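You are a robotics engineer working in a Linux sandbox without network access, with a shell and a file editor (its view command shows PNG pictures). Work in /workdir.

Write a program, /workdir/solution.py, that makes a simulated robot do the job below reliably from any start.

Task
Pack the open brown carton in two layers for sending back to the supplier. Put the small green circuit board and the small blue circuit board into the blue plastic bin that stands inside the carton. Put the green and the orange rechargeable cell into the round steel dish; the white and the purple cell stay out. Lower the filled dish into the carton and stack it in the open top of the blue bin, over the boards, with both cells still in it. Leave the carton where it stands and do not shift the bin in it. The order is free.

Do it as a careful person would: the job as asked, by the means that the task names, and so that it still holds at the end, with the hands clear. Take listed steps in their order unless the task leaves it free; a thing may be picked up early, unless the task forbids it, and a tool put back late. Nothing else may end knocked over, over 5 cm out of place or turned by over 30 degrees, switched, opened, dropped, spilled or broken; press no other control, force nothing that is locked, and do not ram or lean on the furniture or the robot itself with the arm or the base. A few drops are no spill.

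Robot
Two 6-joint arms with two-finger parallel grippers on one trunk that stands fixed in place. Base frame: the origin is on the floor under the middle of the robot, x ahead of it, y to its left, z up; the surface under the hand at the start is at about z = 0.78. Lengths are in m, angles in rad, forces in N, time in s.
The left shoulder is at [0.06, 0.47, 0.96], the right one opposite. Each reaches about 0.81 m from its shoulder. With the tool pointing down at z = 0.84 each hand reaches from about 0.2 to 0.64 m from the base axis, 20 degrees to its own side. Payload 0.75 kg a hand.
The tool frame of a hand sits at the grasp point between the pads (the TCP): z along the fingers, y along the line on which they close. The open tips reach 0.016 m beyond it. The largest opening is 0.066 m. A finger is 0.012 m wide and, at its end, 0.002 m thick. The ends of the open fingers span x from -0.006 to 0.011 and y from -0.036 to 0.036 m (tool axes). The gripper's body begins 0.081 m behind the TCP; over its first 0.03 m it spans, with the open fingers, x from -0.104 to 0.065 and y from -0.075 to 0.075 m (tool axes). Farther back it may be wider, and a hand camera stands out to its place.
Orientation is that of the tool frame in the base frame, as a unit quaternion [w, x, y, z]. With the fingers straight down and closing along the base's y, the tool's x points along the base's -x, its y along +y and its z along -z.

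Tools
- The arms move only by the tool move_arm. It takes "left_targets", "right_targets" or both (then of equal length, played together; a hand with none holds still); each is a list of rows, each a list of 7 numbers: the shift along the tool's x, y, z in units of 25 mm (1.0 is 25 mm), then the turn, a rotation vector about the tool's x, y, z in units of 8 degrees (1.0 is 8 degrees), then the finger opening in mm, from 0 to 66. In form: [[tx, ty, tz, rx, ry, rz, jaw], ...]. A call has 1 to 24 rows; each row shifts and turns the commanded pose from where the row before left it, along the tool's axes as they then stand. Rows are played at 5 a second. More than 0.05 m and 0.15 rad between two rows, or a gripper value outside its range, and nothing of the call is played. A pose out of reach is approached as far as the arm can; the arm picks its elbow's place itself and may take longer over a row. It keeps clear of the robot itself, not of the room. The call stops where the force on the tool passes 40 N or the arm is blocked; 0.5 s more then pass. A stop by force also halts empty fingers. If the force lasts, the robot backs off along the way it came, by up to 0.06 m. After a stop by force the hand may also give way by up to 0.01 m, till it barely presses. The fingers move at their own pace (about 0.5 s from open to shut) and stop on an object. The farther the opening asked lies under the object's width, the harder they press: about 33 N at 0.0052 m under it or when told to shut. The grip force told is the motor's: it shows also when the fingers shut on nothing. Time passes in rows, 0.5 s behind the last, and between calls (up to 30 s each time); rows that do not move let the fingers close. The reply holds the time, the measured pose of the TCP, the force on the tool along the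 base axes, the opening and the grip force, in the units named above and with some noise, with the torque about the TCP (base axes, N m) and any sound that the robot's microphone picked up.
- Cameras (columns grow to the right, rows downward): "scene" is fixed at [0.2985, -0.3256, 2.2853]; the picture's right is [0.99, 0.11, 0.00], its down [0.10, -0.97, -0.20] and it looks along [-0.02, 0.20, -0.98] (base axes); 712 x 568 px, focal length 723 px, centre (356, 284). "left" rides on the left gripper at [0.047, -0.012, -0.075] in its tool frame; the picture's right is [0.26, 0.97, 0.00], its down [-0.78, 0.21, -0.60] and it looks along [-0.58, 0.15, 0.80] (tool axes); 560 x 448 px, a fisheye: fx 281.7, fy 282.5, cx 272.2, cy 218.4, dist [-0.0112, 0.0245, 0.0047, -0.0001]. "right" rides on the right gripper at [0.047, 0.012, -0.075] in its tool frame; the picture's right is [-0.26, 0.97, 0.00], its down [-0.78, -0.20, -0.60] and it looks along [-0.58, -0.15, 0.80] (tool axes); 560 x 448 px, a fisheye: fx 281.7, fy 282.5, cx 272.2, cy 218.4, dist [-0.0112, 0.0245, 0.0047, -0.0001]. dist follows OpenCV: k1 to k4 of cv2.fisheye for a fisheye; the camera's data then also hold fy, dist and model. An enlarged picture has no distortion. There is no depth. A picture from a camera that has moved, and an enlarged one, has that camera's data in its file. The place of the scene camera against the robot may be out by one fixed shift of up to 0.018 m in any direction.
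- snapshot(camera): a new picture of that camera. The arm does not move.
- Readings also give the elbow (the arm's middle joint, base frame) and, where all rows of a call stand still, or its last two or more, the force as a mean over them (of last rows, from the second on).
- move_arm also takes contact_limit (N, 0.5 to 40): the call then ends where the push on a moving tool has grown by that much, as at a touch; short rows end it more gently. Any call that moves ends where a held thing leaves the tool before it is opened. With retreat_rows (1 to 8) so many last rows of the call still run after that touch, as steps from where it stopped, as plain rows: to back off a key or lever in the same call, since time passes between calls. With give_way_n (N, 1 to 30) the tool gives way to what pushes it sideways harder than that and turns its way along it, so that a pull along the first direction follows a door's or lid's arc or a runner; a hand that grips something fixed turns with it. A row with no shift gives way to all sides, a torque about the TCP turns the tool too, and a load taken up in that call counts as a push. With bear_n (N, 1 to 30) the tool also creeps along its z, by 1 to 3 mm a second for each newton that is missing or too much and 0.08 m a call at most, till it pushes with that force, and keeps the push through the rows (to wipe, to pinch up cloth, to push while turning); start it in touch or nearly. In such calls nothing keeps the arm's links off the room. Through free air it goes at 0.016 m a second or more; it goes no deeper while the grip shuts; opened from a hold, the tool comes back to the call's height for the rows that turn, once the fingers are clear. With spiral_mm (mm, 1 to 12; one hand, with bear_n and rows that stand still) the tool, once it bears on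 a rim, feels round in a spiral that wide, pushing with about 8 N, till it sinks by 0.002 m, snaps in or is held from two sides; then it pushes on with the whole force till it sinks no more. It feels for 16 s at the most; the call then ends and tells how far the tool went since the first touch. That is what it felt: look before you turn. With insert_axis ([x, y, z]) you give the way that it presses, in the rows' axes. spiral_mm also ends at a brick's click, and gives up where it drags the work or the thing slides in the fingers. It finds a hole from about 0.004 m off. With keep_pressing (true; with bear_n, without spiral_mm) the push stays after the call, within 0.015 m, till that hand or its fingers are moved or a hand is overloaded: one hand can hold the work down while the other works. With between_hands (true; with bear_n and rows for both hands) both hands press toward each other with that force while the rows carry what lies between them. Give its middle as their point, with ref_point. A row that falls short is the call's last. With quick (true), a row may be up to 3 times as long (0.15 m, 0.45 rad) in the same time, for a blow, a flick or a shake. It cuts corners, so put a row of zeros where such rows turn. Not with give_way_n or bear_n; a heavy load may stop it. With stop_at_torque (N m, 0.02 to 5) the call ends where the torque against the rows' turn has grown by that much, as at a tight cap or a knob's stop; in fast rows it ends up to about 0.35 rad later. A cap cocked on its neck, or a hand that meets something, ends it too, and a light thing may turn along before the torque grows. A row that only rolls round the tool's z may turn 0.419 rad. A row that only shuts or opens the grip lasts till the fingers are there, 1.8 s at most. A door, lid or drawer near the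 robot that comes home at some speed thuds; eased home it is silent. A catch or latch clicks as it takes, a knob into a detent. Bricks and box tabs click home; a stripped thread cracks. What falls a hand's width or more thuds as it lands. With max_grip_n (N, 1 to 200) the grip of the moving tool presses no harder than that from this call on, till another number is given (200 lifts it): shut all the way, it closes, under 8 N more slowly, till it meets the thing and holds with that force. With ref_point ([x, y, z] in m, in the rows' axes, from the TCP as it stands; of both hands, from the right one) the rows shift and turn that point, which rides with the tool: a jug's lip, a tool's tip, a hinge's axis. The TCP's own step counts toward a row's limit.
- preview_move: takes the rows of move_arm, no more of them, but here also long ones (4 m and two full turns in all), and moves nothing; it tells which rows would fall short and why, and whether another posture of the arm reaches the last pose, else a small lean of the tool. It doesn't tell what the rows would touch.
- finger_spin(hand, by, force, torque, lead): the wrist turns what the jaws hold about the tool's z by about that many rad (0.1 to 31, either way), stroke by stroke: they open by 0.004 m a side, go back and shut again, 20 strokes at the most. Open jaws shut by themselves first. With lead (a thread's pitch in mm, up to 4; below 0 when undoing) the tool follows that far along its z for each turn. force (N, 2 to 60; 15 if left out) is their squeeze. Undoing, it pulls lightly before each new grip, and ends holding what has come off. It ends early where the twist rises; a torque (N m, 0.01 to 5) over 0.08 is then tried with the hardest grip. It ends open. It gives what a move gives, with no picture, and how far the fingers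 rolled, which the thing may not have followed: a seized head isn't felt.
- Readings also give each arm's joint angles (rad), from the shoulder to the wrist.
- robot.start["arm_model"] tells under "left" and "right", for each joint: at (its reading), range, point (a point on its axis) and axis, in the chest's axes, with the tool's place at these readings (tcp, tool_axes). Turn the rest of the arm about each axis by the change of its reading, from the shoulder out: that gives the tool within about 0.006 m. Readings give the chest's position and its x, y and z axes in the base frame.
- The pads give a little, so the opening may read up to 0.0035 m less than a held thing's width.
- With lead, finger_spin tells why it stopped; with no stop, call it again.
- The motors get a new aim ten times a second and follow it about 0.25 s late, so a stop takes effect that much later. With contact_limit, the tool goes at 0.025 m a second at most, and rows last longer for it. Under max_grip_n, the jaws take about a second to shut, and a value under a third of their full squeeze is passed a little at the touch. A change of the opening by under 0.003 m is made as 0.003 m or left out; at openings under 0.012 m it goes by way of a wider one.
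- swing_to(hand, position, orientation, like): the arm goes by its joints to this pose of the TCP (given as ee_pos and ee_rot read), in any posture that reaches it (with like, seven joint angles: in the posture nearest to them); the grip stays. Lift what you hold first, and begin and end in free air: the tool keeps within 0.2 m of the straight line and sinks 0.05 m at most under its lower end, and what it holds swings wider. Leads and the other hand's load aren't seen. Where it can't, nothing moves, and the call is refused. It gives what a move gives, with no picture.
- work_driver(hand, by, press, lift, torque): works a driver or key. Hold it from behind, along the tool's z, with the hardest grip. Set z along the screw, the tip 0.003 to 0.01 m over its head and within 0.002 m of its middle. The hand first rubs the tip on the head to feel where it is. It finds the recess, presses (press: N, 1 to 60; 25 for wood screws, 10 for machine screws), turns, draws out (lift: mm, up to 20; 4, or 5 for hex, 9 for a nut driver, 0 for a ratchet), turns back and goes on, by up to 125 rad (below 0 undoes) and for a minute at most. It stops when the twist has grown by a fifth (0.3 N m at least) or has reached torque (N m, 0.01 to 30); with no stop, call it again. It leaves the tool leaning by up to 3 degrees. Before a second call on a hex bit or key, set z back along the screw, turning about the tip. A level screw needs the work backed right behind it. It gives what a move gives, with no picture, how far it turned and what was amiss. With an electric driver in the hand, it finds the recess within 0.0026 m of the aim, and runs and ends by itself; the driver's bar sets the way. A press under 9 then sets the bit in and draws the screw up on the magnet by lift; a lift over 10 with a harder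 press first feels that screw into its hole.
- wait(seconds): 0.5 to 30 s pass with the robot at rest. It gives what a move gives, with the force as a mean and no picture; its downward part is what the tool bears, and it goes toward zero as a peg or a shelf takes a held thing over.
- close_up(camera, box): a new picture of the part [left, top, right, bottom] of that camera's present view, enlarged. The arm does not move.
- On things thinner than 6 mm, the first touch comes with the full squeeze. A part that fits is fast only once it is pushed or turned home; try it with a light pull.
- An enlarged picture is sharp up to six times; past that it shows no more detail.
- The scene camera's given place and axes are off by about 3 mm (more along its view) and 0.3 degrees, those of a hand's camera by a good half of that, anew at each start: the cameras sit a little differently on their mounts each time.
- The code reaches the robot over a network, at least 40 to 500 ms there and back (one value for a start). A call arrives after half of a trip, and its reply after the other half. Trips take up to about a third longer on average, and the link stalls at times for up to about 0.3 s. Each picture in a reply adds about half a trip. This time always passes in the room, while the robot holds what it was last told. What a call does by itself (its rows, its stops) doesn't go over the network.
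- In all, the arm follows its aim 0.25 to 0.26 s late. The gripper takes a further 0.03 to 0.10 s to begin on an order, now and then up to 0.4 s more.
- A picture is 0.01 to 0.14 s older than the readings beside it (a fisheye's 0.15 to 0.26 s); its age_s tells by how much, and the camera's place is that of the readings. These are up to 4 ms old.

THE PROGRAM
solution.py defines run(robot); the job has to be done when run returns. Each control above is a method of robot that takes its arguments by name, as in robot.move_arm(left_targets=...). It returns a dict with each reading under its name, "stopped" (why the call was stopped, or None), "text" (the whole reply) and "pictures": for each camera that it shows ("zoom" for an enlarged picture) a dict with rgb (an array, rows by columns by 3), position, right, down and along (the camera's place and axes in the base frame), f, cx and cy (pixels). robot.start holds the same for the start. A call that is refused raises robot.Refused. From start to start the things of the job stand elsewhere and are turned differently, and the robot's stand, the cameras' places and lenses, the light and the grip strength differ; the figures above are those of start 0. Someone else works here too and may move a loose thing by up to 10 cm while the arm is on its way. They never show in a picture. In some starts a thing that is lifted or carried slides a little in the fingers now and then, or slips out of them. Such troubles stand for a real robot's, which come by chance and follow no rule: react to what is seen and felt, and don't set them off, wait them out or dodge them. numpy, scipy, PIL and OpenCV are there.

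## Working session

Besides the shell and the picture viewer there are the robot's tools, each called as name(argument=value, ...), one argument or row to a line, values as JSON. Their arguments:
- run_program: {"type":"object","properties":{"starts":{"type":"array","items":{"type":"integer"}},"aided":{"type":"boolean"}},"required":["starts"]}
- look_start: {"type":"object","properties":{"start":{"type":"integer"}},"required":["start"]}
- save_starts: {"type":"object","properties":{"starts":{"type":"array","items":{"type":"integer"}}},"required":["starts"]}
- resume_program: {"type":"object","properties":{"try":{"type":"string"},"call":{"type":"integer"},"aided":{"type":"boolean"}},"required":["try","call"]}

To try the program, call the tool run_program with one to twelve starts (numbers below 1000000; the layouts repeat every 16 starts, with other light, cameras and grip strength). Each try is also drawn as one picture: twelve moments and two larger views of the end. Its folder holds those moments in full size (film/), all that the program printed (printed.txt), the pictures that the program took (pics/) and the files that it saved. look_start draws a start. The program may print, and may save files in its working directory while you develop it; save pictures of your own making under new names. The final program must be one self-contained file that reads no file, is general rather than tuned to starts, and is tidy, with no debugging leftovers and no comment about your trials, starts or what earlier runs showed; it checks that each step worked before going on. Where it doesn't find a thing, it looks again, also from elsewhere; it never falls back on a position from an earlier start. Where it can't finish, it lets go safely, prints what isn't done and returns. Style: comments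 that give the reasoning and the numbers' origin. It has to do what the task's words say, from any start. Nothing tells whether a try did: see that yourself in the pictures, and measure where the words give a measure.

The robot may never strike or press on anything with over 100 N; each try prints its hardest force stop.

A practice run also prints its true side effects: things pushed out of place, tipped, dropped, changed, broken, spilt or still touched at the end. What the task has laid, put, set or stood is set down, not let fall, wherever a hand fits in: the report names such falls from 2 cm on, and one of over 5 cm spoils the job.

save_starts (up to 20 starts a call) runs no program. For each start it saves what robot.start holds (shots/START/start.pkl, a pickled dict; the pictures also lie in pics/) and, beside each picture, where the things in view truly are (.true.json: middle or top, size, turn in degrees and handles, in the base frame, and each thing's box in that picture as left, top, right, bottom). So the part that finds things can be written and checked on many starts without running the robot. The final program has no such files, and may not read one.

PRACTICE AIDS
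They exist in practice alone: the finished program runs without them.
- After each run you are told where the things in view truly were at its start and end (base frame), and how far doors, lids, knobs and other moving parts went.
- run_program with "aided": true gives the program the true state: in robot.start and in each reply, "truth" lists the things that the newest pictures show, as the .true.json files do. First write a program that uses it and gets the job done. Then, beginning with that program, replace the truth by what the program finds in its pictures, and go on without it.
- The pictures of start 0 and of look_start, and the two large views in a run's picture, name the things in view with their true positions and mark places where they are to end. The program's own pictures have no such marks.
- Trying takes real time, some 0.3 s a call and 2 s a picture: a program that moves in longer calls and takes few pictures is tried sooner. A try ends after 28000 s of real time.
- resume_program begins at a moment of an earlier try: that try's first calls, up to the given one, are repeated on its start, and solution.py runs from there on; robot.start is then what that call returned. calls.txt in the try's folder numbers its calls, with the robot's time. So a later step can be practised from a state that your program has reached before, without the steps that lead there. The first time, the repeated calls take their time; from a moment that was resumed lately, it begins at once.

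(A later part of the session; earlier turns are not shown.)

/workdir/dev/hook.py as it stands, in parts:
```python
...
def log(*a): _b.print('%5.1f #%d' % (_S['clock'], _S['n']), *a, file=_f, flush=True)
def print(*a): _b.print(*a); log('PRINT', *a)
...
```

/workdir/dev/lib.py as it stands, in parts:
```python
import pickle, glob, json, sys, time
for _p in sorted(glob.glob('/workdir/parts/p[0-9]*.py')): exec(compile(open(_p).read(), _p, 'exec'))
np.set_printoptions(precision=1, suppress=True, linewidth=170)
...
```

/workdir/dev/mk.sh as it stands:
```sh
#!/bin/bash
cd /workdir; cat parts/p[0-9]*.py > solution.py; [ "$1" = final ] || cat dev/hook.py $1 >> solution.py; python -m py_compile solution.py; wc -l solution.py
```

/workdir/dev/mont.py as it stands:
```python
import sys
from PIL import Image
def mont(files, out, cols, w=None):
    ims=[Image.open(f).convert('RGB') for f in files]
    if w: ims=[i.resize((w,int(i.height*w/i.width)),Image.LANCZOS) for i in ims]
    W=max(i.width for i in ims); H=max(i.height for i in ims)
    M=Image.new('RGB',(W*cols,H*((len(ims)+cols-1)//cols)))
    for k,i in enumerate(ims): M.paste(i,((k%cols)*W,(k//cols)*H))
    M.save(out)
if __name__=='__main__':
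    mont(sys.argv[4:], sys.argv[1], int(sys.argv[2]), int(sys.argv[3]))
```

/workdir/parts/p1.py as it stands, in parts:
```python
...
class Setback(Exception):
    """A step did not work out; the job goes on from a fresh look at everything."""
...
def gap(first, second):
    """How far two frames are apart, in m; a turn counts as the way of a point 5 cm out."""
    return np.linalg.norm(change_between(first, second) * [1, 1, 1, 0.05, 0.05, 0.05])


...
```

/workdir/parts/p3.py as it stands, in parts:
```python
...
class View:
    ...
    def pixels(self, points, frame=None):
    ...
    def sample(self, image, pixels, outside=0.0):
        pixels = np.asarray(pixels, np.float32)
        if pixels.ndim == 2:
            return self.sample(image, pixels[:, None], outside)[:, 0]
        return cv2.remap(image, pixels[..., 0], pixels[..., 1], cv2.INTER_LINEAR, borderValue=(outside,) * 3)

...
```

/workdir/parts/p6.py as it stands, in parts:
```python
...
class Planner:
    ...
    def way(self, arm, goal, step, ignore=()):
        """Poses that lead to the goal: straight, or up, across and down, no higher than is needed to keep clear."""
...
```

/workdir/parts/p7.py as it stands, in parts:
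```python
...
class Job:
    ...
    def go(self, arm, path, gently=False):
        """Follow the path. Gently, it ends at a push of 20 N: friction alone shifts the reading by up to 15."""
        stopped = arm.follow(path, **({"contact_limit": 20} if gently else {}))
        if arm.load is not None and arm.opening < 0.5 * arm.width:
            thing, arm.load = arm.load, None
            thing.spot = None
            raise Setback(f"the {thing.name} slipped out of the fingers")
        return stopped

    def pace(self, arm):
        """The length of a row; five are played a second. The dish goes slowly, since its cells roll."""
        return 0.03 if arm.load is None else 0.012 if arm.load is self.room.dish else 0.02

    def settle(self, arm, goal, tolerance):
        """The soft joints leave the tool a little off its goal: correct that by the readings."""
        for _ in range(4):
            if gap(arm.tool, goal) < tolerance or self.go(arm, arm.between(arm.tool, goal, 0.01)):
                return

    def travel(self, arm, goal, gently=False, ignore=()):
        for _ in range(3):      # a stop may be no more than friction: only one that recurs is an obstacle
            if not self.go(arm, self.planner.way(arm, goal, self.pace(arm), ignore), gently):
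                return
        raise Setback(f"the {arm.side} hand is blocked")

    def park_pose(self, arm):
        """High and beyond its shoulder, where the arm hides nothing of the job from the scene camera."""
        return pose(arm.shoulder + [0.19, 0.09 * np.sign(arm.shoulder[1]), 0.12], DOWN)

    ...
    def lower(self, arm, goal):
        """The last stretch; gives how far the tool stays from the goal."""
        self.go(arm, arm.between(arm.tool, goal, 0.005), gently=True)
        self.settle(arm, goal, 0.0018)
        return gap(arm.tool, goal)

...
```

run_program(
  starts=[0],
  aided=true,
)

```text
start 0: the program crashed; ended at 92 s after 60 calls; force stops 0; side effects: green relay board is still touched; green relay board does not stay where it was left; picture: runs/011_start0/film.png
truly, at the start (base frame, m): green relay board middle [0.314, 0.347, 0.791], turned -4.0 degrees; repair bin middle [0.34, -0.001, 0.846], turned -86.0 degrees; burnt blue relay board middle [0.329, 0.251, 0.791], turned -24.0 degrees; green rechargeable cell middle [0.43, -0.322, 0.787], turned 18.0 degrees; screw dish top [0.271, -0.313, 0.794], turned -88.0 degrees; orange rechargeable cell middle [0.44, -0.437, 0.787], turned 31.0 degrees; steel parts dish middle [0.271, -0.313, 0.801], turned -88.0 degrees; open carton middle [0.34, 0.0, 0.87], turned -3.0 degrees; large blue capacitor middle [0.53, 0.17, 0.822], turned -90.0 degrees; power transistor middle [0.506, 0.02, 0.782], turned -90.0 degrees; yellow capacitor discharger middle [0.541, 0.085, 0.788], turned -90.0 degrees; white rechargeable cell middle [0.58, -0.29, 0.787], turned -90.0 degrees; flux brush middle [0.495, -0.453, 0.784], turned -90.0 degrees; power transistor middle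 [0.536, 0.02, 0.782], turned -90.0 degrees; purple rechargeable cell middle [0.58, -0.33, 0.787], turned -90.0 degrees; power transistor middle [0.566, 0.02, 0.782], turned -90.0 degrees
truly, at the end (base frame, m): green relay board middle [0.292, -0.012, 0.833], turned -92.0 degrees; repair bin middle [0.34, -0.001, 0.846], turned -86.0 degrees; burnt blue relay board middle [0.329, 0.251, 0.791], turned -24.0 degrees; green rechargeable cell middle [0.43, -0.322, 0.787], turned 18.0 degrees; screw dish top [0.271, -0.313, 0.794], turned -88.0 degrees; orange rechargeable cell middle [0.44, -0.437, 0.787], turned 31.0 degrees; steel parts dish middle [0.271, -0.313, 0.801], turned -88.0 degrees; open carton middle [0.34, 0.0, 0.87], turned -3.0 degrees; power transistor middle [0.506, 0.02, 0.782], turned -90.0 degrees; power transistor middle [0.536, 0.02, 0.782], turned -90.0 degrees; fresh carbon filter cassette middle [0.55, -0.07, 0.787], turned -90.0 degrees; yellow capacitor discharger middle [0.541, 0.085, 0.788], turned -90.0 degrees; power transistor middle [0.566, 0.02, 0.782], turned -90.0 degrees; large blue capacitor middle [0.53, 0.17, 0.822], turned -90.0 degrees; test fan rotor middle [0.65, 0.105, 0.793], turned to 0.0 degrees (shut 0.0, open 360.0); spare cooling fan middle [0.65, 0.105, 0.792], turned -90.0 degrees
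truly, parts that move: multimeter dial turns from 0 (shut) to 120 (open) degrees: 0 at the start, 0 to 0 on the way, 0 at the end; test fan rotor turns from 0 (shut) to 360 (open) degrees: 0 at the start, 0 to 0 on the way, 0 at the end; multimeter light button slides from 0 (shut) to 2 (open) mm: -0 at the start, -0 to -0 on the way, -0 at the end
le "solution.py", line 1407, in move
    self.leave(arm, thing.goal)
    ~~~~~~~~~~^^^^^^^^^^^^^^^^^
  File "solution.py", line 1363, in leave
    goal = self.approach(arm, plan, look, heights)
  File "solution.py", line 1307, in approach
    look(stage)
    ~~~~^^^^^^^
  File "solution.py", line 1357, in look
    view = self.look(arm, there)
  File "solution.py", line 1234, in look
    view.boxes_seen = room.see_boxes(view)
                      ~~~~~~~~~~~~~~^^^^^^
  File "solution.py", line 1479, in new
    _fits.clear(); t = _time.process_time(); r = old(s, *a, **k); after(s, r, _time.process_time() - t, *a, **k); return r
                                                 ~~~^^^^^^^^^^^^
  File "solution.py", line 927, in see_boxes
    rates, fit = self.fit_boxes(view, min(self.sight_reach(view, 0.2) + 0.02, 0.2))
                 ~~~~~~~~~~~~~~^^^^^^^^^^^^^^^^^^^^^^^^^^^^^^^^^^^^^^^^^^^^^^^^^^^^
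  File "solution.py", line 923, in fit_boxes
    return rates, Fit(view, parts, build, rates @ self.cov @ rates.T, reach)
                  ~~~^^^^^^^^^^^^^^^^^^^^^^^^^^^^^^^^^^^^^^^^^^^^^^^^^^^^^^^
  File "solution.py", line 1474, in _fit
    def _fit(s, *a, **k): _fi(s, *a, **k); _fits.append('%d:%.2f' % (sum(s.shown), s.share))
                          ~~~^^^^^^^^^^^^
  File "solution.py", line 365, in __init__
    marks = self._marks(view, parts, build(x), int(pixels))
  File "solution.py", line 392, in _marks
    points, pixels, normals = outline_samples(view, camera, part, frame)
                              ~~~~~~~~~~~~~~~^^^^^^^^^^^^^^^^^^^^^^^^^^^
  File "solution.py", line 305, in outline_samples
    seen = (pixels > 3).all(1) & (pixels < view.size - 4).all(1) & view.free(pixels)
                                                                   ~~~~~~~~~^^^^^^^^
  File "solution.py", line 266, in free
    return self.sample(self.blind, pixels, 1.0) < 0.01
           ~~~~~~~~~~~^^^^^^^^^^^^^^^^^^^^^^^^^
  File "solution.py", line 262, in sample
    return self.sample(image, pixels[:, None], outside)[:, 0]
           ~~~~~~~~~~~^^^^^^^^^^^^^^^^^^^^^^^^^^^^^^^^^
  File "solution.py", line 263, in sample
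    return cv2.remap(image, pixels[..., 0], pixels[..., 1], cv2.INTER_LINEAR, borderValue=(outside,) * 3)
           ~~~~~~~~~^^^^^^^^^^^^^^^^^^^^^^^^^^^^^^^^^^^^^^^^^^^^^^^^^^^^^^^^^^^^^^^^^^^^^^^^^^^^^^^^^^^^^
cv2.error: OpenCV(4.12.0) /io/opencv/modules/imgproc/src/imgwarp.cpp:1703: error: (-215:Assertion failed) !_map1.empty() in function 'remap'
```

```bash
cd /workdir; python - <<'E'
def sub(p,old,new):
    s=open(p).read(); assert s.count(old)==1,(p,old,s.count(old)); open(p,'w').write(s.replace(old,new))
sub('parts/p3.py','''        if pixels.ndim == 2:
''','''        if pixels.size == 0:
            return np.zeros(pixels.shape[:-1] + image.shape[2:])
        if pixels.ndim == 2:
''')
E
tail -n +25 runs/011_start0/log.txt | grep -v '^  ' | cut -c1-200 | grep -v 'bench True .*dish' | tail -42; python dev/mont.py /tmp/m0.png 3 560 $(ls runs/011_start0/pics/*left.png | tail -6)
```

```text
 39.3 #30   locate green board bench True ['63:1.00'] [306.  346.4 779.9] yaw -4 tilt 0.0 true [314. 347. 791.] yaw -4.0 tilt 0 z [0.78, 0.802]
 43.0 #32 look left [330.  360.2 836.9] yaw -93 tilt 0.4 open 42.9 off [-0.8  0.  -0.   1.7  2.2 -1.4] []
 43.0 #32   boxes False ['0:0.00'] [329.5  -0.3   0.9 329.6  -1.6   3.9]
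 43.0 #32   locate green board bench True ['75:0.95'] [306.2 346.1 780. ] yaw -3 tilt 0.0 true [314. 347. 791.] yaw -4.0 tilt 0 z [0.78, 0.802]
 47.3 #35 lowered [-1.   0.4 -1.3] [11.1, -3.2, -5.3]
 48.9 #36 jaw 0 0.025
 51.1 #38 look left [327.7 359.4 835. ] yaw -94 tilt 0.4 open 25.0 off [-0.9  0.  -0.1  1.7  2.2 -1.4] []
 51.1 #38   load True ['65:1.00'] held [16.5 22.2 27.6] [304.4 344.5 807.4] yaw -3 tilt 0.5 true [312. 345. 818.] yaw -3.0 tilt 0 z [0.807, 0.829]
 51.1 #38   boxes False ['0:0.00'] [329.3  -0.5   0.9 329.4  -1.9   3.9]
 51.1 #38 plan set the green board down [304.  -32.6 832.2] yaw -175 tilt 13.3 open 36 clear [ 6.1 50. ] strain -0.47
 58.7 #41 look left [ 303.   -31.5 1027. ] yaw -176 tilt 12.7 open 25.0 off [-0.9  0.  -0.1  1.7  2.2 -1.4] []
 58.7 #41   load True ['64:1.00'] held [16.8 22.1 27.4] [287.2 -16.8 994.5] yaw -86 tilt 12.2 true [ 298.  -15. 1005.] yaw -86.0 tilt 13 z [0.983, 1.027]
 58.7 #41   boxes True ['68:1.00'] [329.    0.3   0.9 329.1  -1.1   3.9]
 60.1 #42 STOPPED stopped in row 2 (left hand): the force on the tool changed by as much as was asked; the commanded pose now lies on the row's line, as far along as th
 61.5 #43 STOPPED stopped in row 2 (left hand): the force on the tool changed by as much as was asked; the commanded pose now lies on the row's line, as far along as th
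 62.6 #44 STOPPED stopped in row 1 (left hand): the force on the tool changed by as much as was asked; the commanded pose now lies on the row's line, as far along as th
 62.6 #44 PRINT Setback: the left hand is blocked
 70.5 #48   locate dish bench True ['322:0.91'] [ 260.1 -313.8  780.1] yaw 0 tilt 0.0 true [ 271. -313.  801.] yaw -88.0 tilt 0 z [0.78, 0.822]
 70.5 #49   locate green cell bench True ['53:0.83'] [ 419.  -322.9  787. ] yaw -73 tilt 0.0 true [ 430. -322.  787.] yaw 18.0 tilt 0 z [0.78, 0.794]
 70.5 #50   locate orange cell bench True ['53:0.83'] [ 429.  -438.2  787. ] yaw -59 tilt 0.0 true [ 440. -437.  787.] yaw 31.0 tilt 0 z [0.78, 0.794]
 70.5 #51   locate blue board bench True ['112:1.00'] [318.2 251.  780. ] yaw -24 tilt 0.1 true [329. 251. 791.] yaw -24.0 tilt 0 z [0.78, 0.802]
 70.5 #51 plan set the green board down [298.8 -31.7 829.8] yaw 178 tilt 12.3 open 36 clear [ 4.5 50.5] strain -0.45
 81.9 #54 look left [ 301.4  -32.  1012. ] yaw 178 tilt 11.0 open 25.0 off [-0.8 -0.1  0.1  1.7  2.2 -1.4] []
 81.9 #54   load True ['65:1.00'] held [16.7 21.9 27.3] [285.1 -15.2 981.1] yaw -92 tilt 10.3 true [297. -13. 991.] yaw -91.0 tilt 11 z [0.972, 1.011]
 81.9 #54   boxes True ['74:0.95'] [329.1   0.2   0.9 329.2  -1.1   3.9]
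 84.4 #55 STOPPED stopped in row 3 (left hand): the force on the tool changed by as much as was asked; the commanded pose now lies on the row's line, as far along as th
 86.7 #57 look left [295.7 -31.7 918.2] yaw 178 tilt 12.2 open 25.0 off [-0.8 -0.   0.   1.7  2.2 -1.4] []
 86.7 #57   load True ['66:1.00'] held [16.9 22.1 27.3] [279.5 -15.2 886.8] yaw -92 tilt 11.4 true [291. -13. 897.] yaw -92.0 tilt 12 z [0.877, 0.917]
 86.7 #57   boxes True ['80:0.89'] [329.1   0.2   0.9 329.1  -1.2   3.9]
 91.9 #60 look left [297.2 -31.  853.6] yaw 178 tilt 12.6 open 25.0 off [-0.8 -0.  -0.   1.6  2.2 -1.4] []
 91.9 #60   load True ['64:0.98'] held [17.  22.1 27.2] [281.1 -14.8 822.1] yaw -92 tilt 11.8 true [292. -12. 833.] yaw -92.0 tilt 12 z [0.813, 0.854]
 91.9 #60 Traceback (most recent call last):
cv2.error: OpenCV(4.12.0) /io/opencv/modules/imgproc/src/imgwarp.cpp:1703: error: (-215:Assertion failed) !_map1.empty() in function 'remap'
```

View /tmp/m0.png

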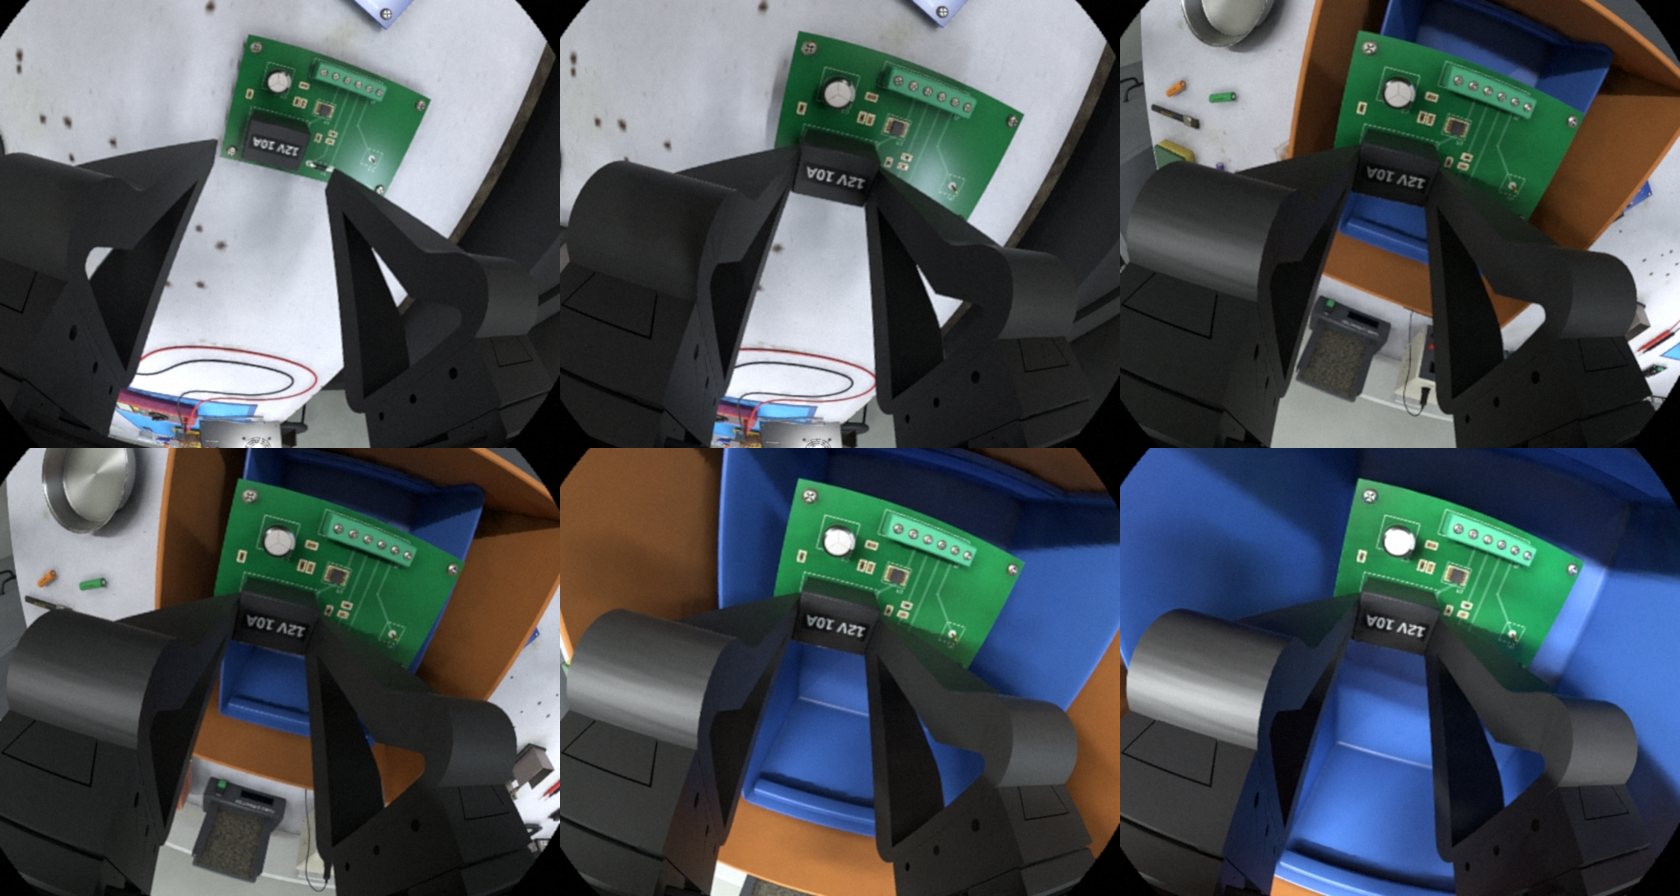

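```bash
cd /workdir; cat > dev/fl.py <<'E'
import pickle,sys,numpy as np
np.set_printoptions(precision=1,suppress=True,linewidth=200)
L=pickle.load(open(sys.argv[1]+'/log.pkl','rb'))
for i in range(int(sys.argv[2]),min(len(L),int(sys.argv[3])+1)):
    n,k,r=L[i]
    if n!='move_arm': continue
    s='left' if 'left_targets' in k else 'right'
    print(i,s[0],len(k[s+'_targets']),k.get('contact_limit'),'%.1f'%r['clock'],np.array(r[s+'_ee_pos'])*1000,'F',r[s+'_wrist_force'],'op',r[s+'_opening'],(r['stopped'] or '')[:int(sys.argv[4]) if len(sys.argv)>4 else 20])
E
python dev/fl.py runs/011_start0 28 62 400
```

```text
29 l 13 None 39.3 [332.6 360.7 897.3] F [-11.3, 5.0, 0.4] op 0.0429 
31 l 3 20 43.0 [337.4 357.9 836.3] F [2.3, -1.1, 7.9] op 0.0429 
33 l 7 20 45.4 [337.1 361.5 806.8] F [1.9, -1.5, 7.5] op 0.0429 
34 l 2 None 46.3 [336.5 360.4 806.9] F [7.1, -1.6, -4.8] op 0.0429 
35 l 2 None 47.3 [335.8 359.4 806.8] F [11.1, -3.2, -5.3] op 0.0429 
36 l 4 None 48.9 [335.7 359.3 806.9] F [6.1, -1.0, 0.4] op 0.025 
37 l 8 None 51.1 [334.9 357.5 834.2] F [0.2, 1.1, -12.3] op 0.025 
39 l 24 None 57.1 [ 313.5   40.7 1020.2] F [-10.1, 16.5, -7.7] op 0.025 
40 l 5 None 58.7 [ 308.8  -36.8 1029.3] F [-11.4, 23.5, -10.1] op 0.025 
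42 l 7 20 60.1 [ 307.8  -37.8 1012.9] F [-8.8, 17.2, -8.4] op 0.025 stopped in row 2 (left hand): the force on the tool changed by as much as was asked; the commanded pose now lies on the row's line, as far along as the tool got
43 l 6 20 61.5 [308.2 -37.4 992.7] F [-4.9, 8.9, -8.7] op 0.025 stopped in row 2 (left hand): the force on the tool changed by as much as was asked; the commanded pose now lies on the row's line, as far along as the tool got
44 l 5 20 62.6 [308.1 -37.1 989.3] F [-8.4, 15.7, -7.8] op 0.025 stopped in row 1 (left hand): the force on the tool changed by as much as was asked; the commanded pose now lies on the row's line, as far along as the tool got
45 l 24 None 68.1 [ 272.1  398.  1061.5] F [12.0, -4.1, 3.9] op 0.025 
46 l 9 None 70.5 [ 259.5  565.  1075.1] F [-6.5, -6.4, -9.8] op 0.025 
52 l 24 None 79.9 [ 297.3   83.6 1025.9] F [-9.4, 13.9, -5.8] op 0.025 
53 l 7 None 81.9 [ 307.   -37.4 1013.4] F [-13.6, 25.3, -10.6] op 0.025 
55 l 6 20 84.4 [306.4 -36.8 962.4] F [6.5, -10.1, 0.8] op 0.025 stopped in row 3 (left hand): the force on the tool changed by as much as was asked; the commanded pose now lies on the row's line, as far along as the tool got
56 l 4 20 86.7 [301.9 -37.3 920.2] F [13.6, -22.7, 0.0] op 0.025 
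58 l 5 20 90.8 [304.4 -40.4 868.1] F [2.6, -4.3, 5.8] op 0.025 
59 l 3 None 91.9 [303.6 -36.2 856.1] F [-0.7, -0.3, 4.6] op 0.025 
```

```bash
cd /workdir; python - <<'E'
import pickle,numpy as np
L=pickle.load(open('runs/011_start0/log.pkl','rb'))
print(L[43][2]['text'][:1500]); print(np.round(L[43][1]['left_targets'],2)); print([k for k in L[43][2]])
E
```

```text
clock: 61.5
left_ee_pos: [0.3082, -0.0374, 0.9927]
left_ee_rot: [0.027, -0.031, 0.992, -0.121]
left_wrist_force: [-4.9, 8.9, -8.7]
left_torque: [-0.4, -0.12, 0.01]
left_opening: 0.025
left_grasp_force: 33.2
left_joint angles: [1.096, 0.593, 0.0, 0.941, 0.056, 1.365, 1.154]
left_elbow: [0.159, 0.2771, 1.175]
right_ee_pos: [0.2517, -0.5586, 1.0796]
right_ee_rot: [0.001, 0.001, 1.0, 0.009]
right_wrist_force: [-1.7, 0.8, 0.1]
right_torque: [0.0, 0.0, -0.03]
right_opening: 0.0659
right_grasp_force: 0.1
right_joint angles: [-0.449, -0.483, 0.0, 1.967, 0.016, 1.663, -0.447]
right_elbow: [-0.018, -0.433, 1.253]
left joints allow a turn about the tool's z of: [4.189, -1.745]
chest position: [-0.0, -0.0, 0.96]
chest axes: [[1.0, 0.0, 0.0], [0.0, 1.0, 0.0], [0.0, 0.0, 1.0]]
stopped in row 2 (left hand): the force on the tool changed by as much as was asked; the commanded pose now lies on the row's line, as far along as the tool got
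[[-0.01  0.21  0.5   0.08 -0.02 -0.03  0.  ]
 [ 0.02  0.19  0.69  0.03 -0.   -0.02  0.  ]
 [ 0.02  0.23  0.82 -0.01  0.01 -0.03  0.  ]
 [ 0.04  0.32  1.09 -0.09  0.05 -0.03  0.  ]
 [ 0.01  0.2   0.69  0.03 -0.01 -0.02  0.  ]
 [ 0.    0.    0.    0.    0.    0.    0.  ]]
['stopped', 'text', 'clock', 'left_ee_pos', 'left_ee_rot', 'left_wrist_force', 'left_torque', 'left_opening', 'left_grasp_force', 'left_joint angles', 'left_elbow', 'right_ee_pos', 'right_ee_rot', 'right_wrist_force', 'right_torque', 'right_opening', 'right_grasp_force', 'right_joint angles', 'right_elbow', "left joints allow a turn about the tool's z of", 'chest position', 'chest axes', 'stopped in row 2 (left hand)', 'truth', 'pictures']
```

```bash
cd /workdir; cat > dev/ed.py <<'E'
def sub(p,old,new):
    p='/workdir/parts/'+p+'.py' if not p.endswith('.py') else p
    s=open(p).read(); assert s.count(old)==1,(p,old,s.count(old)); open(p,'w').write(s.replace(old,new))
def between(p,a,b,new):
    p='/workdir/parts/'+p+'.py' if not p.endswith('.py') else p
    s=open(p).read(); assert s.count(a)==1,(a,s.count(a)); i=s.index(a); j=s.index(b,i); open(p,'w').write(s[:i]+new+s[j:])
E
python - <<'E'
exec(open('dev/ed.py').read())
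between('p7','    def travel(self','    def park_pose','''    def gets_through(self, arm, way, gently):
        """Follow way(), the path from where the tool is. Whether nothing held it up. When a joint turns round, its
        friction alone can shift the force reading by 20 N and more, so a stop only counts if the tool then
        fails to follow a plain step of 12 mm, which presses with about 15 N."""
        for _ in range(6):
            if not self.go(arm, way(), gently):
                return True
            before, step = arm.tool, arm.between(arm.tool, way()[:3][-1], 0.004)[:3]
            self.go(arm, step)
            if gap(arm.tool, step[-1]) > max(gap(before, step[-1]) / 2, 0.003):
                break
        return False

    def travel(self, arm, goal, gently=False, ignore=()):
        if not self.gets_through(arm, lambda: self.planner.way(arm, goal, self.pace(arm), ignore), gently):
            raise Setback(f"the {arm.side} hand is blocked")

''')
sub('p7','''Gently, it ends at a push of 20 N: friction alone shifts the reading by up to 15."""''','''Gently, it is slow and ends at a push of 20 N; a lower limit would be tripped by friction."""''')
sub('p7','''        self.go(arm, arm.between(arm.tool, goal, 0.005), gently=True)
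        self.settle(arm, goal, 0.0018)
''','''        if self.gets_through(arm, lambda: arm.between(arm.tool, goal, 0.005), gently=True):
            self.settle(arm, goal, 0.0018)
''')
E
dev/mk.sh
```

```text
1508 solution.py
```

run_program(
  starts=[0],
  aided=true,
)

```text
start 0: the program ran to its end; ended at 1434 s after 1130 calls; force stops 1, the hardest at 40 N; side effects: none; picture: runs/012_start0/film.png
truly, at the start (base frame, m): green relay board middle [0.314, 0.347, 0.791], turned -4.0 degrees; repair bin middle [0.34, -0.001, 0.846], turned -86.0 degrees; burnt blue relay board middle [0.329, 0.251, 0.791], turned -24.0 degrees; green rechargeable cell middle [0.43, -0.322, 0.787], turned 18.0 degrees; screw dish top [0.271, -0.313, 0.794], turned -88.0 degrees; orange rechargeable cell middle [0.44, -0.437, 0.787], turned 31.0 degrees; steel parts dish middle [0.271, -0.313, 0.801], turned -88.0 degrees; open carton middle [0.34, 0.0, 0.87], turned -3.0 degrees; large blue capacitor middle [0.53, 0.17, 0.822], turned -90.0 degrees; power transistor middle [0.506, 0.02, 0.782], turned -90.0 degrees; yellow capacitor discharger middle [0.541, 0.085, 0.788], turned -90.0 degrees; white rechargeable cell middle [0.58, -0.29, 0.787], turned -90.0 degrees; flux brush middle [0.495, -0.453, 0.784], turned -90.0 degrees; power transistor middle [0.536, 0.02, 0.782], turned -90.0 degrees; purple rechargeable cell middle [0.58, -0.33, 0.787], turned -90.0 degrees; power transistor middle [0.566, 0.02, 0.782], turned -90.0 degrees
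truly, at the end (base frame, m): green relay board middle [0.286, -0.013, 0.799], turned -88.0 degrees; repair bin middle [0.34, -0.001, 0.846], turned -86.0 degrees; burnt blue relay board middle [0.384, 0.014, 0.799], turned 93.0 degrees; green rechargeable cell middle [0.267, -0.315, 0.801], turned -52.0 degrees; screw dish top [0.271, -0.313, 0.794], turned -87.0 degrees; orange rechargeable cell middle [0.292, -0.344, 0.801], turned 131.0 degrees; steel parts dish middle [0.271, -0.313, 0.801], turned -87.0 degrees; red probe lead middle [0.337, 0.684, 0.787]; black probe lead middle [0.36, 0.711, 0.79]; flux brush middle [0.495, -0.453, 0.784], turned -90.0 degrees; soldering iron stand middle [0.575, 0.49, 0.808], turned -90.0 degrees; red test probe middle [0.569, 0.695, 0.785], turned -90.0 degrees; soldering iron middle [0.586, 0.49, 0.823], turned -90.0 degrees; long-nose pliers middle [0.324, 0.891, 0.786], turned -90.0 degrees
truly, parts that move: multimeter dial turns from 0 (shut) to 120 (open) degrees: 0 at the start, 0 to 0 on the way, 0 at the end; test fan rotor turns from 0 (shut) to 360 (open) degrees: 0 at the start, 0 to 0 on the way, 0 at the end; multimeter light button slides from 0 (shut) to 2 (open) mm: -0 at the start, -0 to -0 on the way, -0 at the end; pliers handle turns from 0 (shut) to 28 (open) degrees: -0 at the start, -0 to -0 on the way, -0 at the end; charger spring contact slides from 0 (shut) to 4 (open) mm: -0 at the start, -0 to -0 on the way, -0 at the end; preheater dial turns from 0 (shut) to 140 (open) degrees: 0 at the start, 0 to 0 on the way, 0 at the end; multimeter hold button slides from 0 (shut) to 2 (open) mm: -0 at the start, -0 to -0 on the way, -0 at the end
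Setback: the left hand is blocked
Setback: the left hand is blocked
Setback: the left hand is blocked
Setback: the left hand is blocked
Setback: the left hand is blocked
Setback: the left hand is blocked
Setback: the blue board is not to be seen
Setback: the blue board is not to be seen
Not done: the blue board is not in its place in the bin.
Not done: the dish is not in its place in the bin.
```

```bash
cd /workdir; grep -n -m60 -e PRINT -e STOPPED -e lowered -e plan -e jaw runs/012_start0/log.txt | cut -c1-170 | head -50
```

```text
22: 25.7 #28 plan take the green board [326.9 361.2 808.9] yaw -94 tilt 0.1 open 43 clear [51.6 62.5] strain -0.26
29: 50.4 #39 lowered [ 1.3 -0.7 -0.4] [9.4, -4.0, -8.4]
30: 52.0 #40 jaw 0 0.025
34: 54.1 #42 plan set the green board down [363.2  29.8 832.4] yaw 3 tilt 13.4 open 36 clear [ 6.2 55. ] strain -0.15
38: 71.2 #47 STOPPED stopped in row 3 (left hand): the force on the tool changed by as much as was asked; the commanded pose now lies on the row's line, as far along as t
39: 73.7 #49 STOPPED stopped in row 1 (left hand): the force on the tool changed by as much as was asked; the commanded pose now lies on the row's line, as far along as t
40: 76.7 #51 STOPPED stopped in row 2 (left hand): the force on the tool changed by as much as was asked; the commanded pose now lies on the row's line, as far along as t
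41: 79.2 #53 STOPPED stopped in row 1 (left hand): the force on the tool changed by as much as was asked; the commanded pose now lies on the row's line, as far along as t
42: 80.6 #54 PRINT Setback: the left hand is blocked
47: 89.7 #61 plan set the green board down [304.3 -31.6 833.1] yaw -175 tilt 13.2 open 36 clear [ 6.1 47.5] strain -0.47
51:101.9 #65 STOPPED stopped in row 2 (left hand): the force on the tool changed by as much as was asked; the commanded pose now lies on the row's line, as far along as t
52:103.3 #66 PRINT Setback: the left hand is blocked
53:113.6 #69 lowered [ 0.3 -0.4 -0.6] [-4.1, 0.9, 14.0]
54:115.8 #70 jaw 0.036000000000000004 0.0358
60:121.2 #78 plan take the green board [327.3 360.7 808.9] yaw -93 tilt 0.1 open 43 clear [50.9 62.5] strain -0.26
67:138.5 #86 lowered [-0.2 -0.2 -0.7] [1.4, 0.0, 6.7]
68:140.1 #87 jaw 0 0.025
72:142.3 #89 plan set the green board down [294.3 -32.8 832.5] yaw 180 tilt 14.0 open 36 clear [ 5.9 50.5] strain -0.44
76:151.3 #93 STOPPED stopped in row 1 (left hand): the force on the tool changed by as much as was asked; the commanded pose now lies on the row's line, as far along as t
83:166.3 #102 lowered [-0.3  0.7 -0.5] [-10.1, 19.1, 0.7]
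84:167.7 #103 jaw 0.036000000000000004 0.0358
93:177.3 #113 plan take the blue board [345.6 256.  809. ] yaw -114 tilt 0.1 open 43 clear [81.6 80. ] strain -0.37
100:196.2 #123 lowered [-0.2 -0.3 -0. ] [-7.4, 5.1, 6.1]
101:197.8 #124 jaw 0 0.025
105:200.0 #126 plan set the blue board down [360.6  29.8 833.3] yaw 5 tilt 13.6 open 36 clear [ 6.4 52.5] strain -0.17
109:216.1 #131 STOPPED stopped in row 3 (left hand): the force on the tool changed by as much as was asked; the commanded pose now lies on the row's line, as far along as
110:217.6 #132 PRINT Setback: the left hand is blocked
115:226.0 #139 plan set the blue board down [360.4  29.1 833.5] yaw 2 tilt 13.8 open 36 clear [ 6.3 50. ] strain -0.18
119:240.3 #143 STOPPED stopped in row 2 (left hand): the force on the tool changed by as much as was asked; the commanded pose now lies on the row's line, as far along as
120:244.2 #145 STOPPED stopped in row 3 (left hand): the force on the tool changed by as much as was asked; the commanded pose now lies on the row's line, as far along as
121:245.6 #146 PRINT Setback: the left hand is blocked
122:263.1 #151 lowered [-0.3 -1.5  0.5] [-10.6, 8.5, 9.3]
123:264.5 #152 jaw 0.036000000000000004 0.0358
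129:270.3 #160 plan take the blue board [346.3 252.8 809. ] yaw -114 tilt 0.1 open 43 clear [78.9 80. ] strain -0.38
136:289.1 #170 lowered [ 0.7 -0.7  0.4] [-9.3, 8.0, 3.8]
137:290.7 #171 jaw 0 0.025
141:292.9 #173 plan set the blue board down [359.6  28.6 831.8] yaw 4 tilt 12.5 open 36 clear [ 6.5 58. ] strain -0.09
145:308.4 #178 STOPPED stopped in row 1 (left hand): the force on the tool changed by as much as was asked; the commanded pose now lies on the row's line, as far along as
146:311.9 #180 STOPPED stopped in row 2 (left hand): the force on the tool changed by as much as was asked; the commanded pose now lies on the row's line, as far along as
147:313.4 #181 PRINT Setback: the left hand is blocked
152:322.1 #188 plan set the blue board down [353.6  29.8 833.5] yaw 4 tilt 14.0 open 36 clear [ 6.  47.5] strain -0.13
156:336.8 #192 STOPPED stopped in row 4 (left hand): the force on the tool changed by as much as was asked; the commanded pose now lies on the row's line, as far along as
157:340.1 #194 STOPPED stopped in row 2 (left hand): the force on the tool changed by as much as was asked; the commanded pose now lies on the row's line, as far along as
158:341.5 #195 PRINT Setback: the left hand is blocked
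159:357.6 #199 lowered [-1.4  0.2 -0.4] [1.6, -1.2, 6.0]
160:359.2 #200 jaw 0.036000000000000004 0.0358
166:365.1 #208 plan take the blue board [346.3 252.1 809. ] yaw -114 tilt 0.1 open 43 clear [78.8 80. ] strain -0.39
173:382.1 #216 lowered [ 1.1 -0.5  0.7] [-5.8, 5.5, -3.3]
174:383.7 #217 jaw 0 0.025
178:385.9 #219 plan set the blue board down [357.4  28.  832. ] yaw 4 tilt 12.3 open 36 clear [ 6.5 58. ] strain -0.10
```

```bash
cd /workdir; python dev/fl.py runs/012_start0 42 66 18;python dev/fl.py runs/012_start0 127 132 18; python - <<'E'
import pickle,numpy as np
np.set_printoptions(precision=2,suppress=True,linewidth=200)
L=pickle.load(open('runs/012_start0/log.pkl','rb'))
for i in list(range(44,55))+[63,65,66]:
    if L[i][0]=='move_arm': print(i,L[i][2]['left_joint angles'],np.sum(L[i][1]['left_targets'],0)[:6]*[25,25,25,8,8,8])
E
grep -n "#[0-9]*   locate blue board" runs/012_start0/log.txt | tail -50 | head -12 | cut -c1-200; grep -n "STOPPED" runs/012_start0/log.txt | grep -v "changed by as much" | cut -c1-200
```

```text
43 l 24 None 60.2 [344.  254.6 997.4] F [-9.9, 10.0, -5.9] op 0.025 
44 l 24 None 65.5 [ 360.7   97.  1018.8] F [-11.0, 16.4, -7.1] op 0.025 
45 l 12 None 68.5 [ 370.    26.  1028.3] F [-14.0, 25.2, -12.1] op 0.025 
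47 l 7 20 71.2 [368.5  28.  995.6] F [-12.2, 19.7, -9.4] op 0.025 stopped in row 3 (
48 l 4 None 72.6 [368.9  28.6 984.9] F [-5.1, 6.0, 2.3] op 0.025 
49 l 5 20 73.7 [368.9  27.2 977.3] F [2.3, -4.8, -0.2] op 0.025 stopped in row 1 (
50 l 4 None 75.3 [368.5  27.9 967. ] F [3.1, -6.2, 4.4] op 0.025 
51 l 4 20 76.7 [369.1  27.1 956.6] F [11.6, -19.7, 4.9] op 0.025 stopped in row 2 (
52 l 4 None 78.1 [368.   26.7 947.5] F [2.3, -6.2, 6.1] op 0.025 
53 l 3 20 79.2 [367.6  27.3 936.3] F [5.3, -8.1, -3.0] op 0.025 stopped in row 1 (
54 l 4 None 80.6 [370.1  25.7 937.4] F [-17.3, 26.8, -7.1] op 0.025 
55 l 24 None 86.1 [ 302.2  336.3 1049.4] F [11.2, -7.7, 4.3] op 0.025 
56 l 15 None 89.7 [ 258.4  563.6 1076.5] F [-7.5, -5.2, -9.3] op 0.025 
62 l 24 None 98.6 [ 299.8   84.6 1035.1] F [-8.8, 14.6, -6.7] op 0.025 
63 l 7 None 100.6 [ 310.7  -39.3 1019.7] F [-12.3, 25.4, -10.7] op 0.025 
65 l 7 20 101.9 [ 310.9  -39.2 1005.7] F [-7.9, 17.9, -8.4] op 0.025 stopped in row 2 (
66 l 4 None 103.3 [310.  -38.7 983.9] F [14.7, -30.5, 5.2] op 0.025 
127 l 24 None 206.1 [ 354.9  174.2 1001.9] F [-10.5, 12.4, -6.1] op 0.025 
128 l 24 None 211.5 [ 360.7   58.8 1026.1] F [-11.0, 19.1, -8.3] op 0.025 
129 l 8 None 213.6 [ 362.3   24.3 1033.5] F [-15.1, 25.7, -11.8] op 0.025 
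131 l 7 20 216.1 [ 362.    23.5 1011.6] F [-16.2, 25.8, -10.7] op 0.025 stopped in row 3 (
132 l 4 None 217.6 [364.3  23.3 993.2] F [2.2, -5.3, 5.7] op 0.025 
44 [0.941, 0.356, 0.0, 1.229, -0.119, 1.466, -1.136] [-112.44  -62.22  -17.2    -3.52   -1.08  123.73]
45 [1.019, 0.642, 0.0, 0.726, -0.161, 1.674, -2.08] [-31.91  61.04  -8.22  -0.66   2.1   56.92]
47 [1.018, 0.7, 0.0, 0.73, -0.152, 1.698, -2.091] [-12.72   6.8  107.37   9.68  -6.99   1.65]
48 [1.016, 0.724, 0.0, 0.723, -0.154, 1.709, -2.089] [-1.04  2.   18.01  1.42 -1.11  0.04]
49 [1.016, 0.747, 0.0, 0.707, -0.15, 1.719, -2.091] [-6.3  11.66 64.68  4.25 -3.61  0.77]
50 [1.016, 0.764, 0.0, 0.709, -0.147, 1.723, -2.087] [-1.56  1.48 19.93  1.52 -1.12  0.05]
51 [1.014, 0.775, 0.0, 0.724, -0.147, 1.703, -2.087] [-3.18  9.5  46.68  2.43 -2.02  0.59]
52 [1.014, 0.78, 0.0, 0.745, -0.138, 1.686, -2.089] [-1.74  2.27 20.48  1.5  -1.15  0.17]
53 [1.014, 0.803, 0.0, 0.744, -0.138, 1.689, -2.089] [-2.86  5.38 30.59  2.29 -1.53  0.4 ]
54 [1.011, 0.813, 0.0, 0.717, -0.136, 1.698, -2.093] [ 1.48  4.53 13.82  0.49 -0.53  0.11]
63 [1.096, 0.625, 0.0, 0.794, 0.051, 1.484, 1.166] [  -2.78 -113.02   37.95    2.04   -0.47   -0.5 ]
65 [1.094, 0.623, 0.0, 0.843, 0.054, 1.445, 1.162] [  4.7   32.66 104.26   0.16   0.09  -0.64]
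66 [1.094, 0.627, 0.0, 0.911, 0.056, 1.389, 1.162] [ 0.58  4.03  6.43  0.91 -0.26 -0.02]
1091:1325.8 #1033   locate blue board bench False ['19:0.00', '23:0.00', '21:0.00']  true [384.  14. 799.] yaw 93.0 tilt 0 z [0.788, 0.81]
1092:1325.8 #1033   locate blue board bin False []  true [384.  14. 799.] yaw 93.0 tilt 0 z [0.788, 0.81]
1095:1332.3 #1036   locate blue board bench False ['9:0.00', '17:0.00', '15:0.00']  true [384.  14. 799.] yaw 93.0 tilt 0 z [0.788, 0.81]
1096:1332.3 #1036   locate blue board bin False ['29:0.24', '22:0.59', '29:0.31']  true [384.  14. 799.] yaw 93.0 tilt 0 z [0.788, 0.81]
1099:1335.0 #1038   locate blue board bench False ['20:0.00', '11:0.00', '15:0.00']  true [384.  14. 799.] yaw 93.0 tilt 0 z [0.788, 0.81]
1100:1335.0 #1038   locate blue board bin False []  true [384.  14. 799.] yaw 93.0 tilt 0 z [0.788, 0.81]
1103:1337.5 #1040   locate blue board bench False ['8:0.00', '10:0.00', '16:0.00']  true [384.  14. 799.] yaw 93.0 tilt 0 z [0.788, 0.81]
1104:1337.5 #1040   locate blue board bin False []  true [384.  14. 799.] yaw 93.0 tilt 0 z [0.788, 0.81]
1107:1339.8 #1042   locate blue board bench False ['14:0.00', '18:0.00', '20:0.00']  true [384.  14. 799.] yaw 93.0 tilt 0 z [0.788, 0.81]
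1108:1339.8 #1042   locate blue board bin False []  true [384.  14. 799.] yaw 93.0 tilt 0 z [0.788, 0.81]
1111:1341.8 #1044   locate blue board bench False ['18:0.00', '14:0.00', '21:0.00']  true [384.  14. 799.] yaw 93.0 tilt 0 z [0.788, 0.81]
1112:1341.8 #1044   locate blue board bin False []  true [384.  14. 799.] yaw 93.0 tilt 0 z [0.788, 0.81]
839:1090.3 #824 STOPPED stopped in row 1 (right hand): the force on the tool passed its limit at 40 N (the readings are from after the stop); the commanded pose is now the me
```

```bash
cd /workdir; grep -n "set the blue" runs/012_start0/log.txt | tail -1 | cut -c1-100;  awk 'NR>=218 && NR<=250' runs/012_start0/log.txt | cut -c1-200 | grep -v -e "dish bench" -e "cell bench"; awk 'NR>=836 && NR<=842' runs/012_start0/log.txt | cut -c1-160; python dev/fl.py runs/012_start0 818 828 18
```

```text
178:385.9 #219 plan set the blue board down [357.4  28.  832. ] yaw 4 tilt 12.3 open 36 clear [ 6.5 
453.6 #265   locate blue board bench False ['20:0.00', '15:0.00', '24:0.00']  true [384.  14. 799.] yaw 93.0 tilt 0 z [0.788, 0.81]
453.6 #265   locate blue board bin False []  true [384.  14. 799.] yaw 93.0 tilt 0 z [0.788, 0.81]
455.8 #267 look left [ 340.3  472.  1021.7] yaw -180 tilt 1.0 open 35.8 off [-0.9  0.1 -0.3  1.8  2.2 -1.7] []
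455.8 #267   boxes False ['12:0.83'] [329.8  -0.8   0.8 330.   -2.1   3.9]
455.8 #267   locate blue board bench False ['18:0.00', '20:0.00', '20:0.00']  true [384.  14. 799.] yaw 93.0 tilt 0 z [0.788, 0.81]
455.8 #267   locate blue board bin False []  true [384.  14. 799.] yaw 93.0 tilt 0 z [0.788, 0.81]
457.9 #269 look left [ 313.1  586.9 1018.7] yaw -155 tilt 0.2 open 35.8 off [-0.9  0.1 -0.3  1.8  2.2 -1.7] []
457.9 #269   boxes False ['0:0.00'] [329.8  -0.8   0.8 330.   -2.1   3.9]
457.9 #269   locate blue board bench False ['18:0.00', '16:0.00', '14:0.00']  true [384.  14. 799.] yaw 93.0 tilt 0 z [0.788, 0.81]
457.9 #269   locate blue board bin False []  true [384.  14. 799.] yaw 93.0 tilt 0 z [0.788, 0.81]
463.3 #272 look right [ 219.6 -191.6 1035.9] yaw -120 tilt 1.3 open 65.9 off [0. 0. 0. 0. 0. 0.] [ 1.1 -1.1 -0.3]
463.3 #272   boxes True ['132:0.98'] [330.8  -0.4   0.9 331.   -1.6   3.9]
465.7 #274 look right [ 142.6  -66.3 1032.5] yaw -160 tilt 14.1 open 65.9 off [ 2.2 -0.3 -0.  -3.9 -0.3 -1. ] []
465.7 #274   boxes True ['185:0.98'] [331.8   0.    1.  331.9  -1.3   4. ]
468.9 #276 look right [ 361.5 -178.2 1033. ] yaw -80 tilt 8.0 open 65.9 off [ 2.6 -0.1 -0.  -4.2 -0.6 -0.4] []
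468.9 #276   boxes True ['143:0.99'] [333.3   0.7   1.2 333.4  -0.6   4.2]
471.1 #278 look right [ 309.5  -41.2 1015. ] yaw -120 tilt 0.1 open 65.9 off [ 2.5 -0.2 -0.  -4.5 -0.6 -0.6] []
471.1 #278   boxes True ['156:0.99'] [333.6   1.    1.2 333.8  -0.4   4.2]
471.1 #278   locate blue board bench False ['9:0.00', '7:0.00', '16:0.00']  true [384.  14. 799.] yaw 93.0 tilt 0 z [0.788, 0.81]
471.1 #278   locate blue board bin True ['27:0.67'] [377.   15.4 788. ] yaw 93 tilt 0.0 true [384.  14. 799.] yaw 93.0 tilt 0 z [0.788, 0.81]
476.0 #284   locate green board bin True ['84:0.87'] [279.9 -13.4 788. ] yaw -88 tilt 0.0 true [286. -13. 799.] yaw -88.0 tilt 0 z [0.788, 0.81]
476.0 #285   locate blue board bin False ['80:0.25', '79:0.22', '80:0.19']  true [384.  14. 799.] yaw 93.0 tilt 0 z [0.788, 0.81]
476.0 #286   locate blue board bin False ['80:0.12', '79:0.16', '80:0.19']  true [384.  14. 799.] yaw 93.0 tilt 0 z [0.788, 0.81]
476.0 #287   locate blue board bin False ['80:0.19', '79:0.23', '80:0.30']  true [384.  14. 799.] yaw 93.0 tilt 0 z [0.788, 0.81]
476.0 #288   locate blue board bench False ['113:0.11', '113:0.09', '112:0.09']  true [384.  14. 799.] yaw 93.0 tilt 0 z [0.788, 0.81]
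476.0 #289   locate blue board bench False ['113:0.14', '113:0.09', '112:0.08']  true [384.  14. 799.] yaw 93.0 tilt 0 z [0.788, 0.81]
476.0 #290   locate blue board bench False ['112:0.12', '112:0.09', '111:0.08']  true [384.  14. 799.] yaw 93.0 tilt 0 z [0.788, 0.81]
486.4 #292 look left [ 310.3   44.  1011.2] yaw 120 tilt 1.3 open 35.8 off [-0.4  0.2 -0.4  1.8  2.2 -1.6] []
486.4 #292   boxes True ['138:0.97'] [333.5   1.    1.2 333.7  -0.4   4.2]
486.4 #292   locate blue board bench False ['8:0.00', '5:0.00', '12:0.00']  true [384.  14. 799.] yaw 93.0 tilt 0 z [0.788, 0.81]
1082.9 #818   boxes False ['24:0.79'] [332.3   1.7   1.2 332.4   0.4   4.1]
1082.9 #818   locate green cell bench True ['46:0.89'] [ 429.  -316.5  786.9] yaw -72 tilt 0.0 true [ 430. -322.  787.] yaw 18.0 tilt 0 z [0.78, 0.794]
1089.4 #823 lowered [1.7 0.6 3.1] [3.9, 1.1, 28.0]
1090.3 #824 STOPPED stopped in row 1 (right hand): the force on the tool passed its limit at 40 N (the readings are from after the stop); the commanded pose is 
1090.3 #824 jaw 0 0.0208
1092.5 #826 look right [ 430.1 -311.6  831.8] yaw -72 tilt 0.7 open 12.8 off [ 2.8 -0.3  0.1 -4.5 -0.8 -0.1] []
1092.5 #826   load True ['31:0.77'] held [ 3.6 -1.2 13.1] [ 432.5 -314.6  818.7] yaw -74 tilt 6.5 true [ 434. -322.  819.] yaw 16.0 tilt 14 z [0.811, 0.828]
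819 r 8 20 1085.5 [ 429.9 -319.6  797.3] F [3.4, 1.1, 10.1] op 0.0339 
820 r 2 None 1086.5 [ 430.1 -319.7  797.2] F [5.2, 1.6, 13.8] op 0.0342 
821 r 2 None 1087.5 [ 430.4 -319.8  797.2] F [-5.2, -1.8, 19.0] op 0.0346 
822 r 2 None 1088.5 [ 430.8 -319.6  797.1] F [-15.8, -5.0, 18.4] op 0.0349 
823 r 2 None 1089.4 [ 430.9 -319.8  797. ] F [3.9, 1.1, 28.0] op 0.0349 
824 r 4 None 1090.3 [ 429.8 -319.3  797.2] F [-0.4, 0.9, 0.2] op 0.0208 stopped in row 1 (
825 r 8 None 1092.5 [ 431.4 -318.5  829.5] F [2.1, 0.0, -9.9] op 0.0128 
827 r 15 None 1096.5 [ 267.9 -311.9  897.3] F [11.8, 5.9, -4.9] op 0.0128 
```

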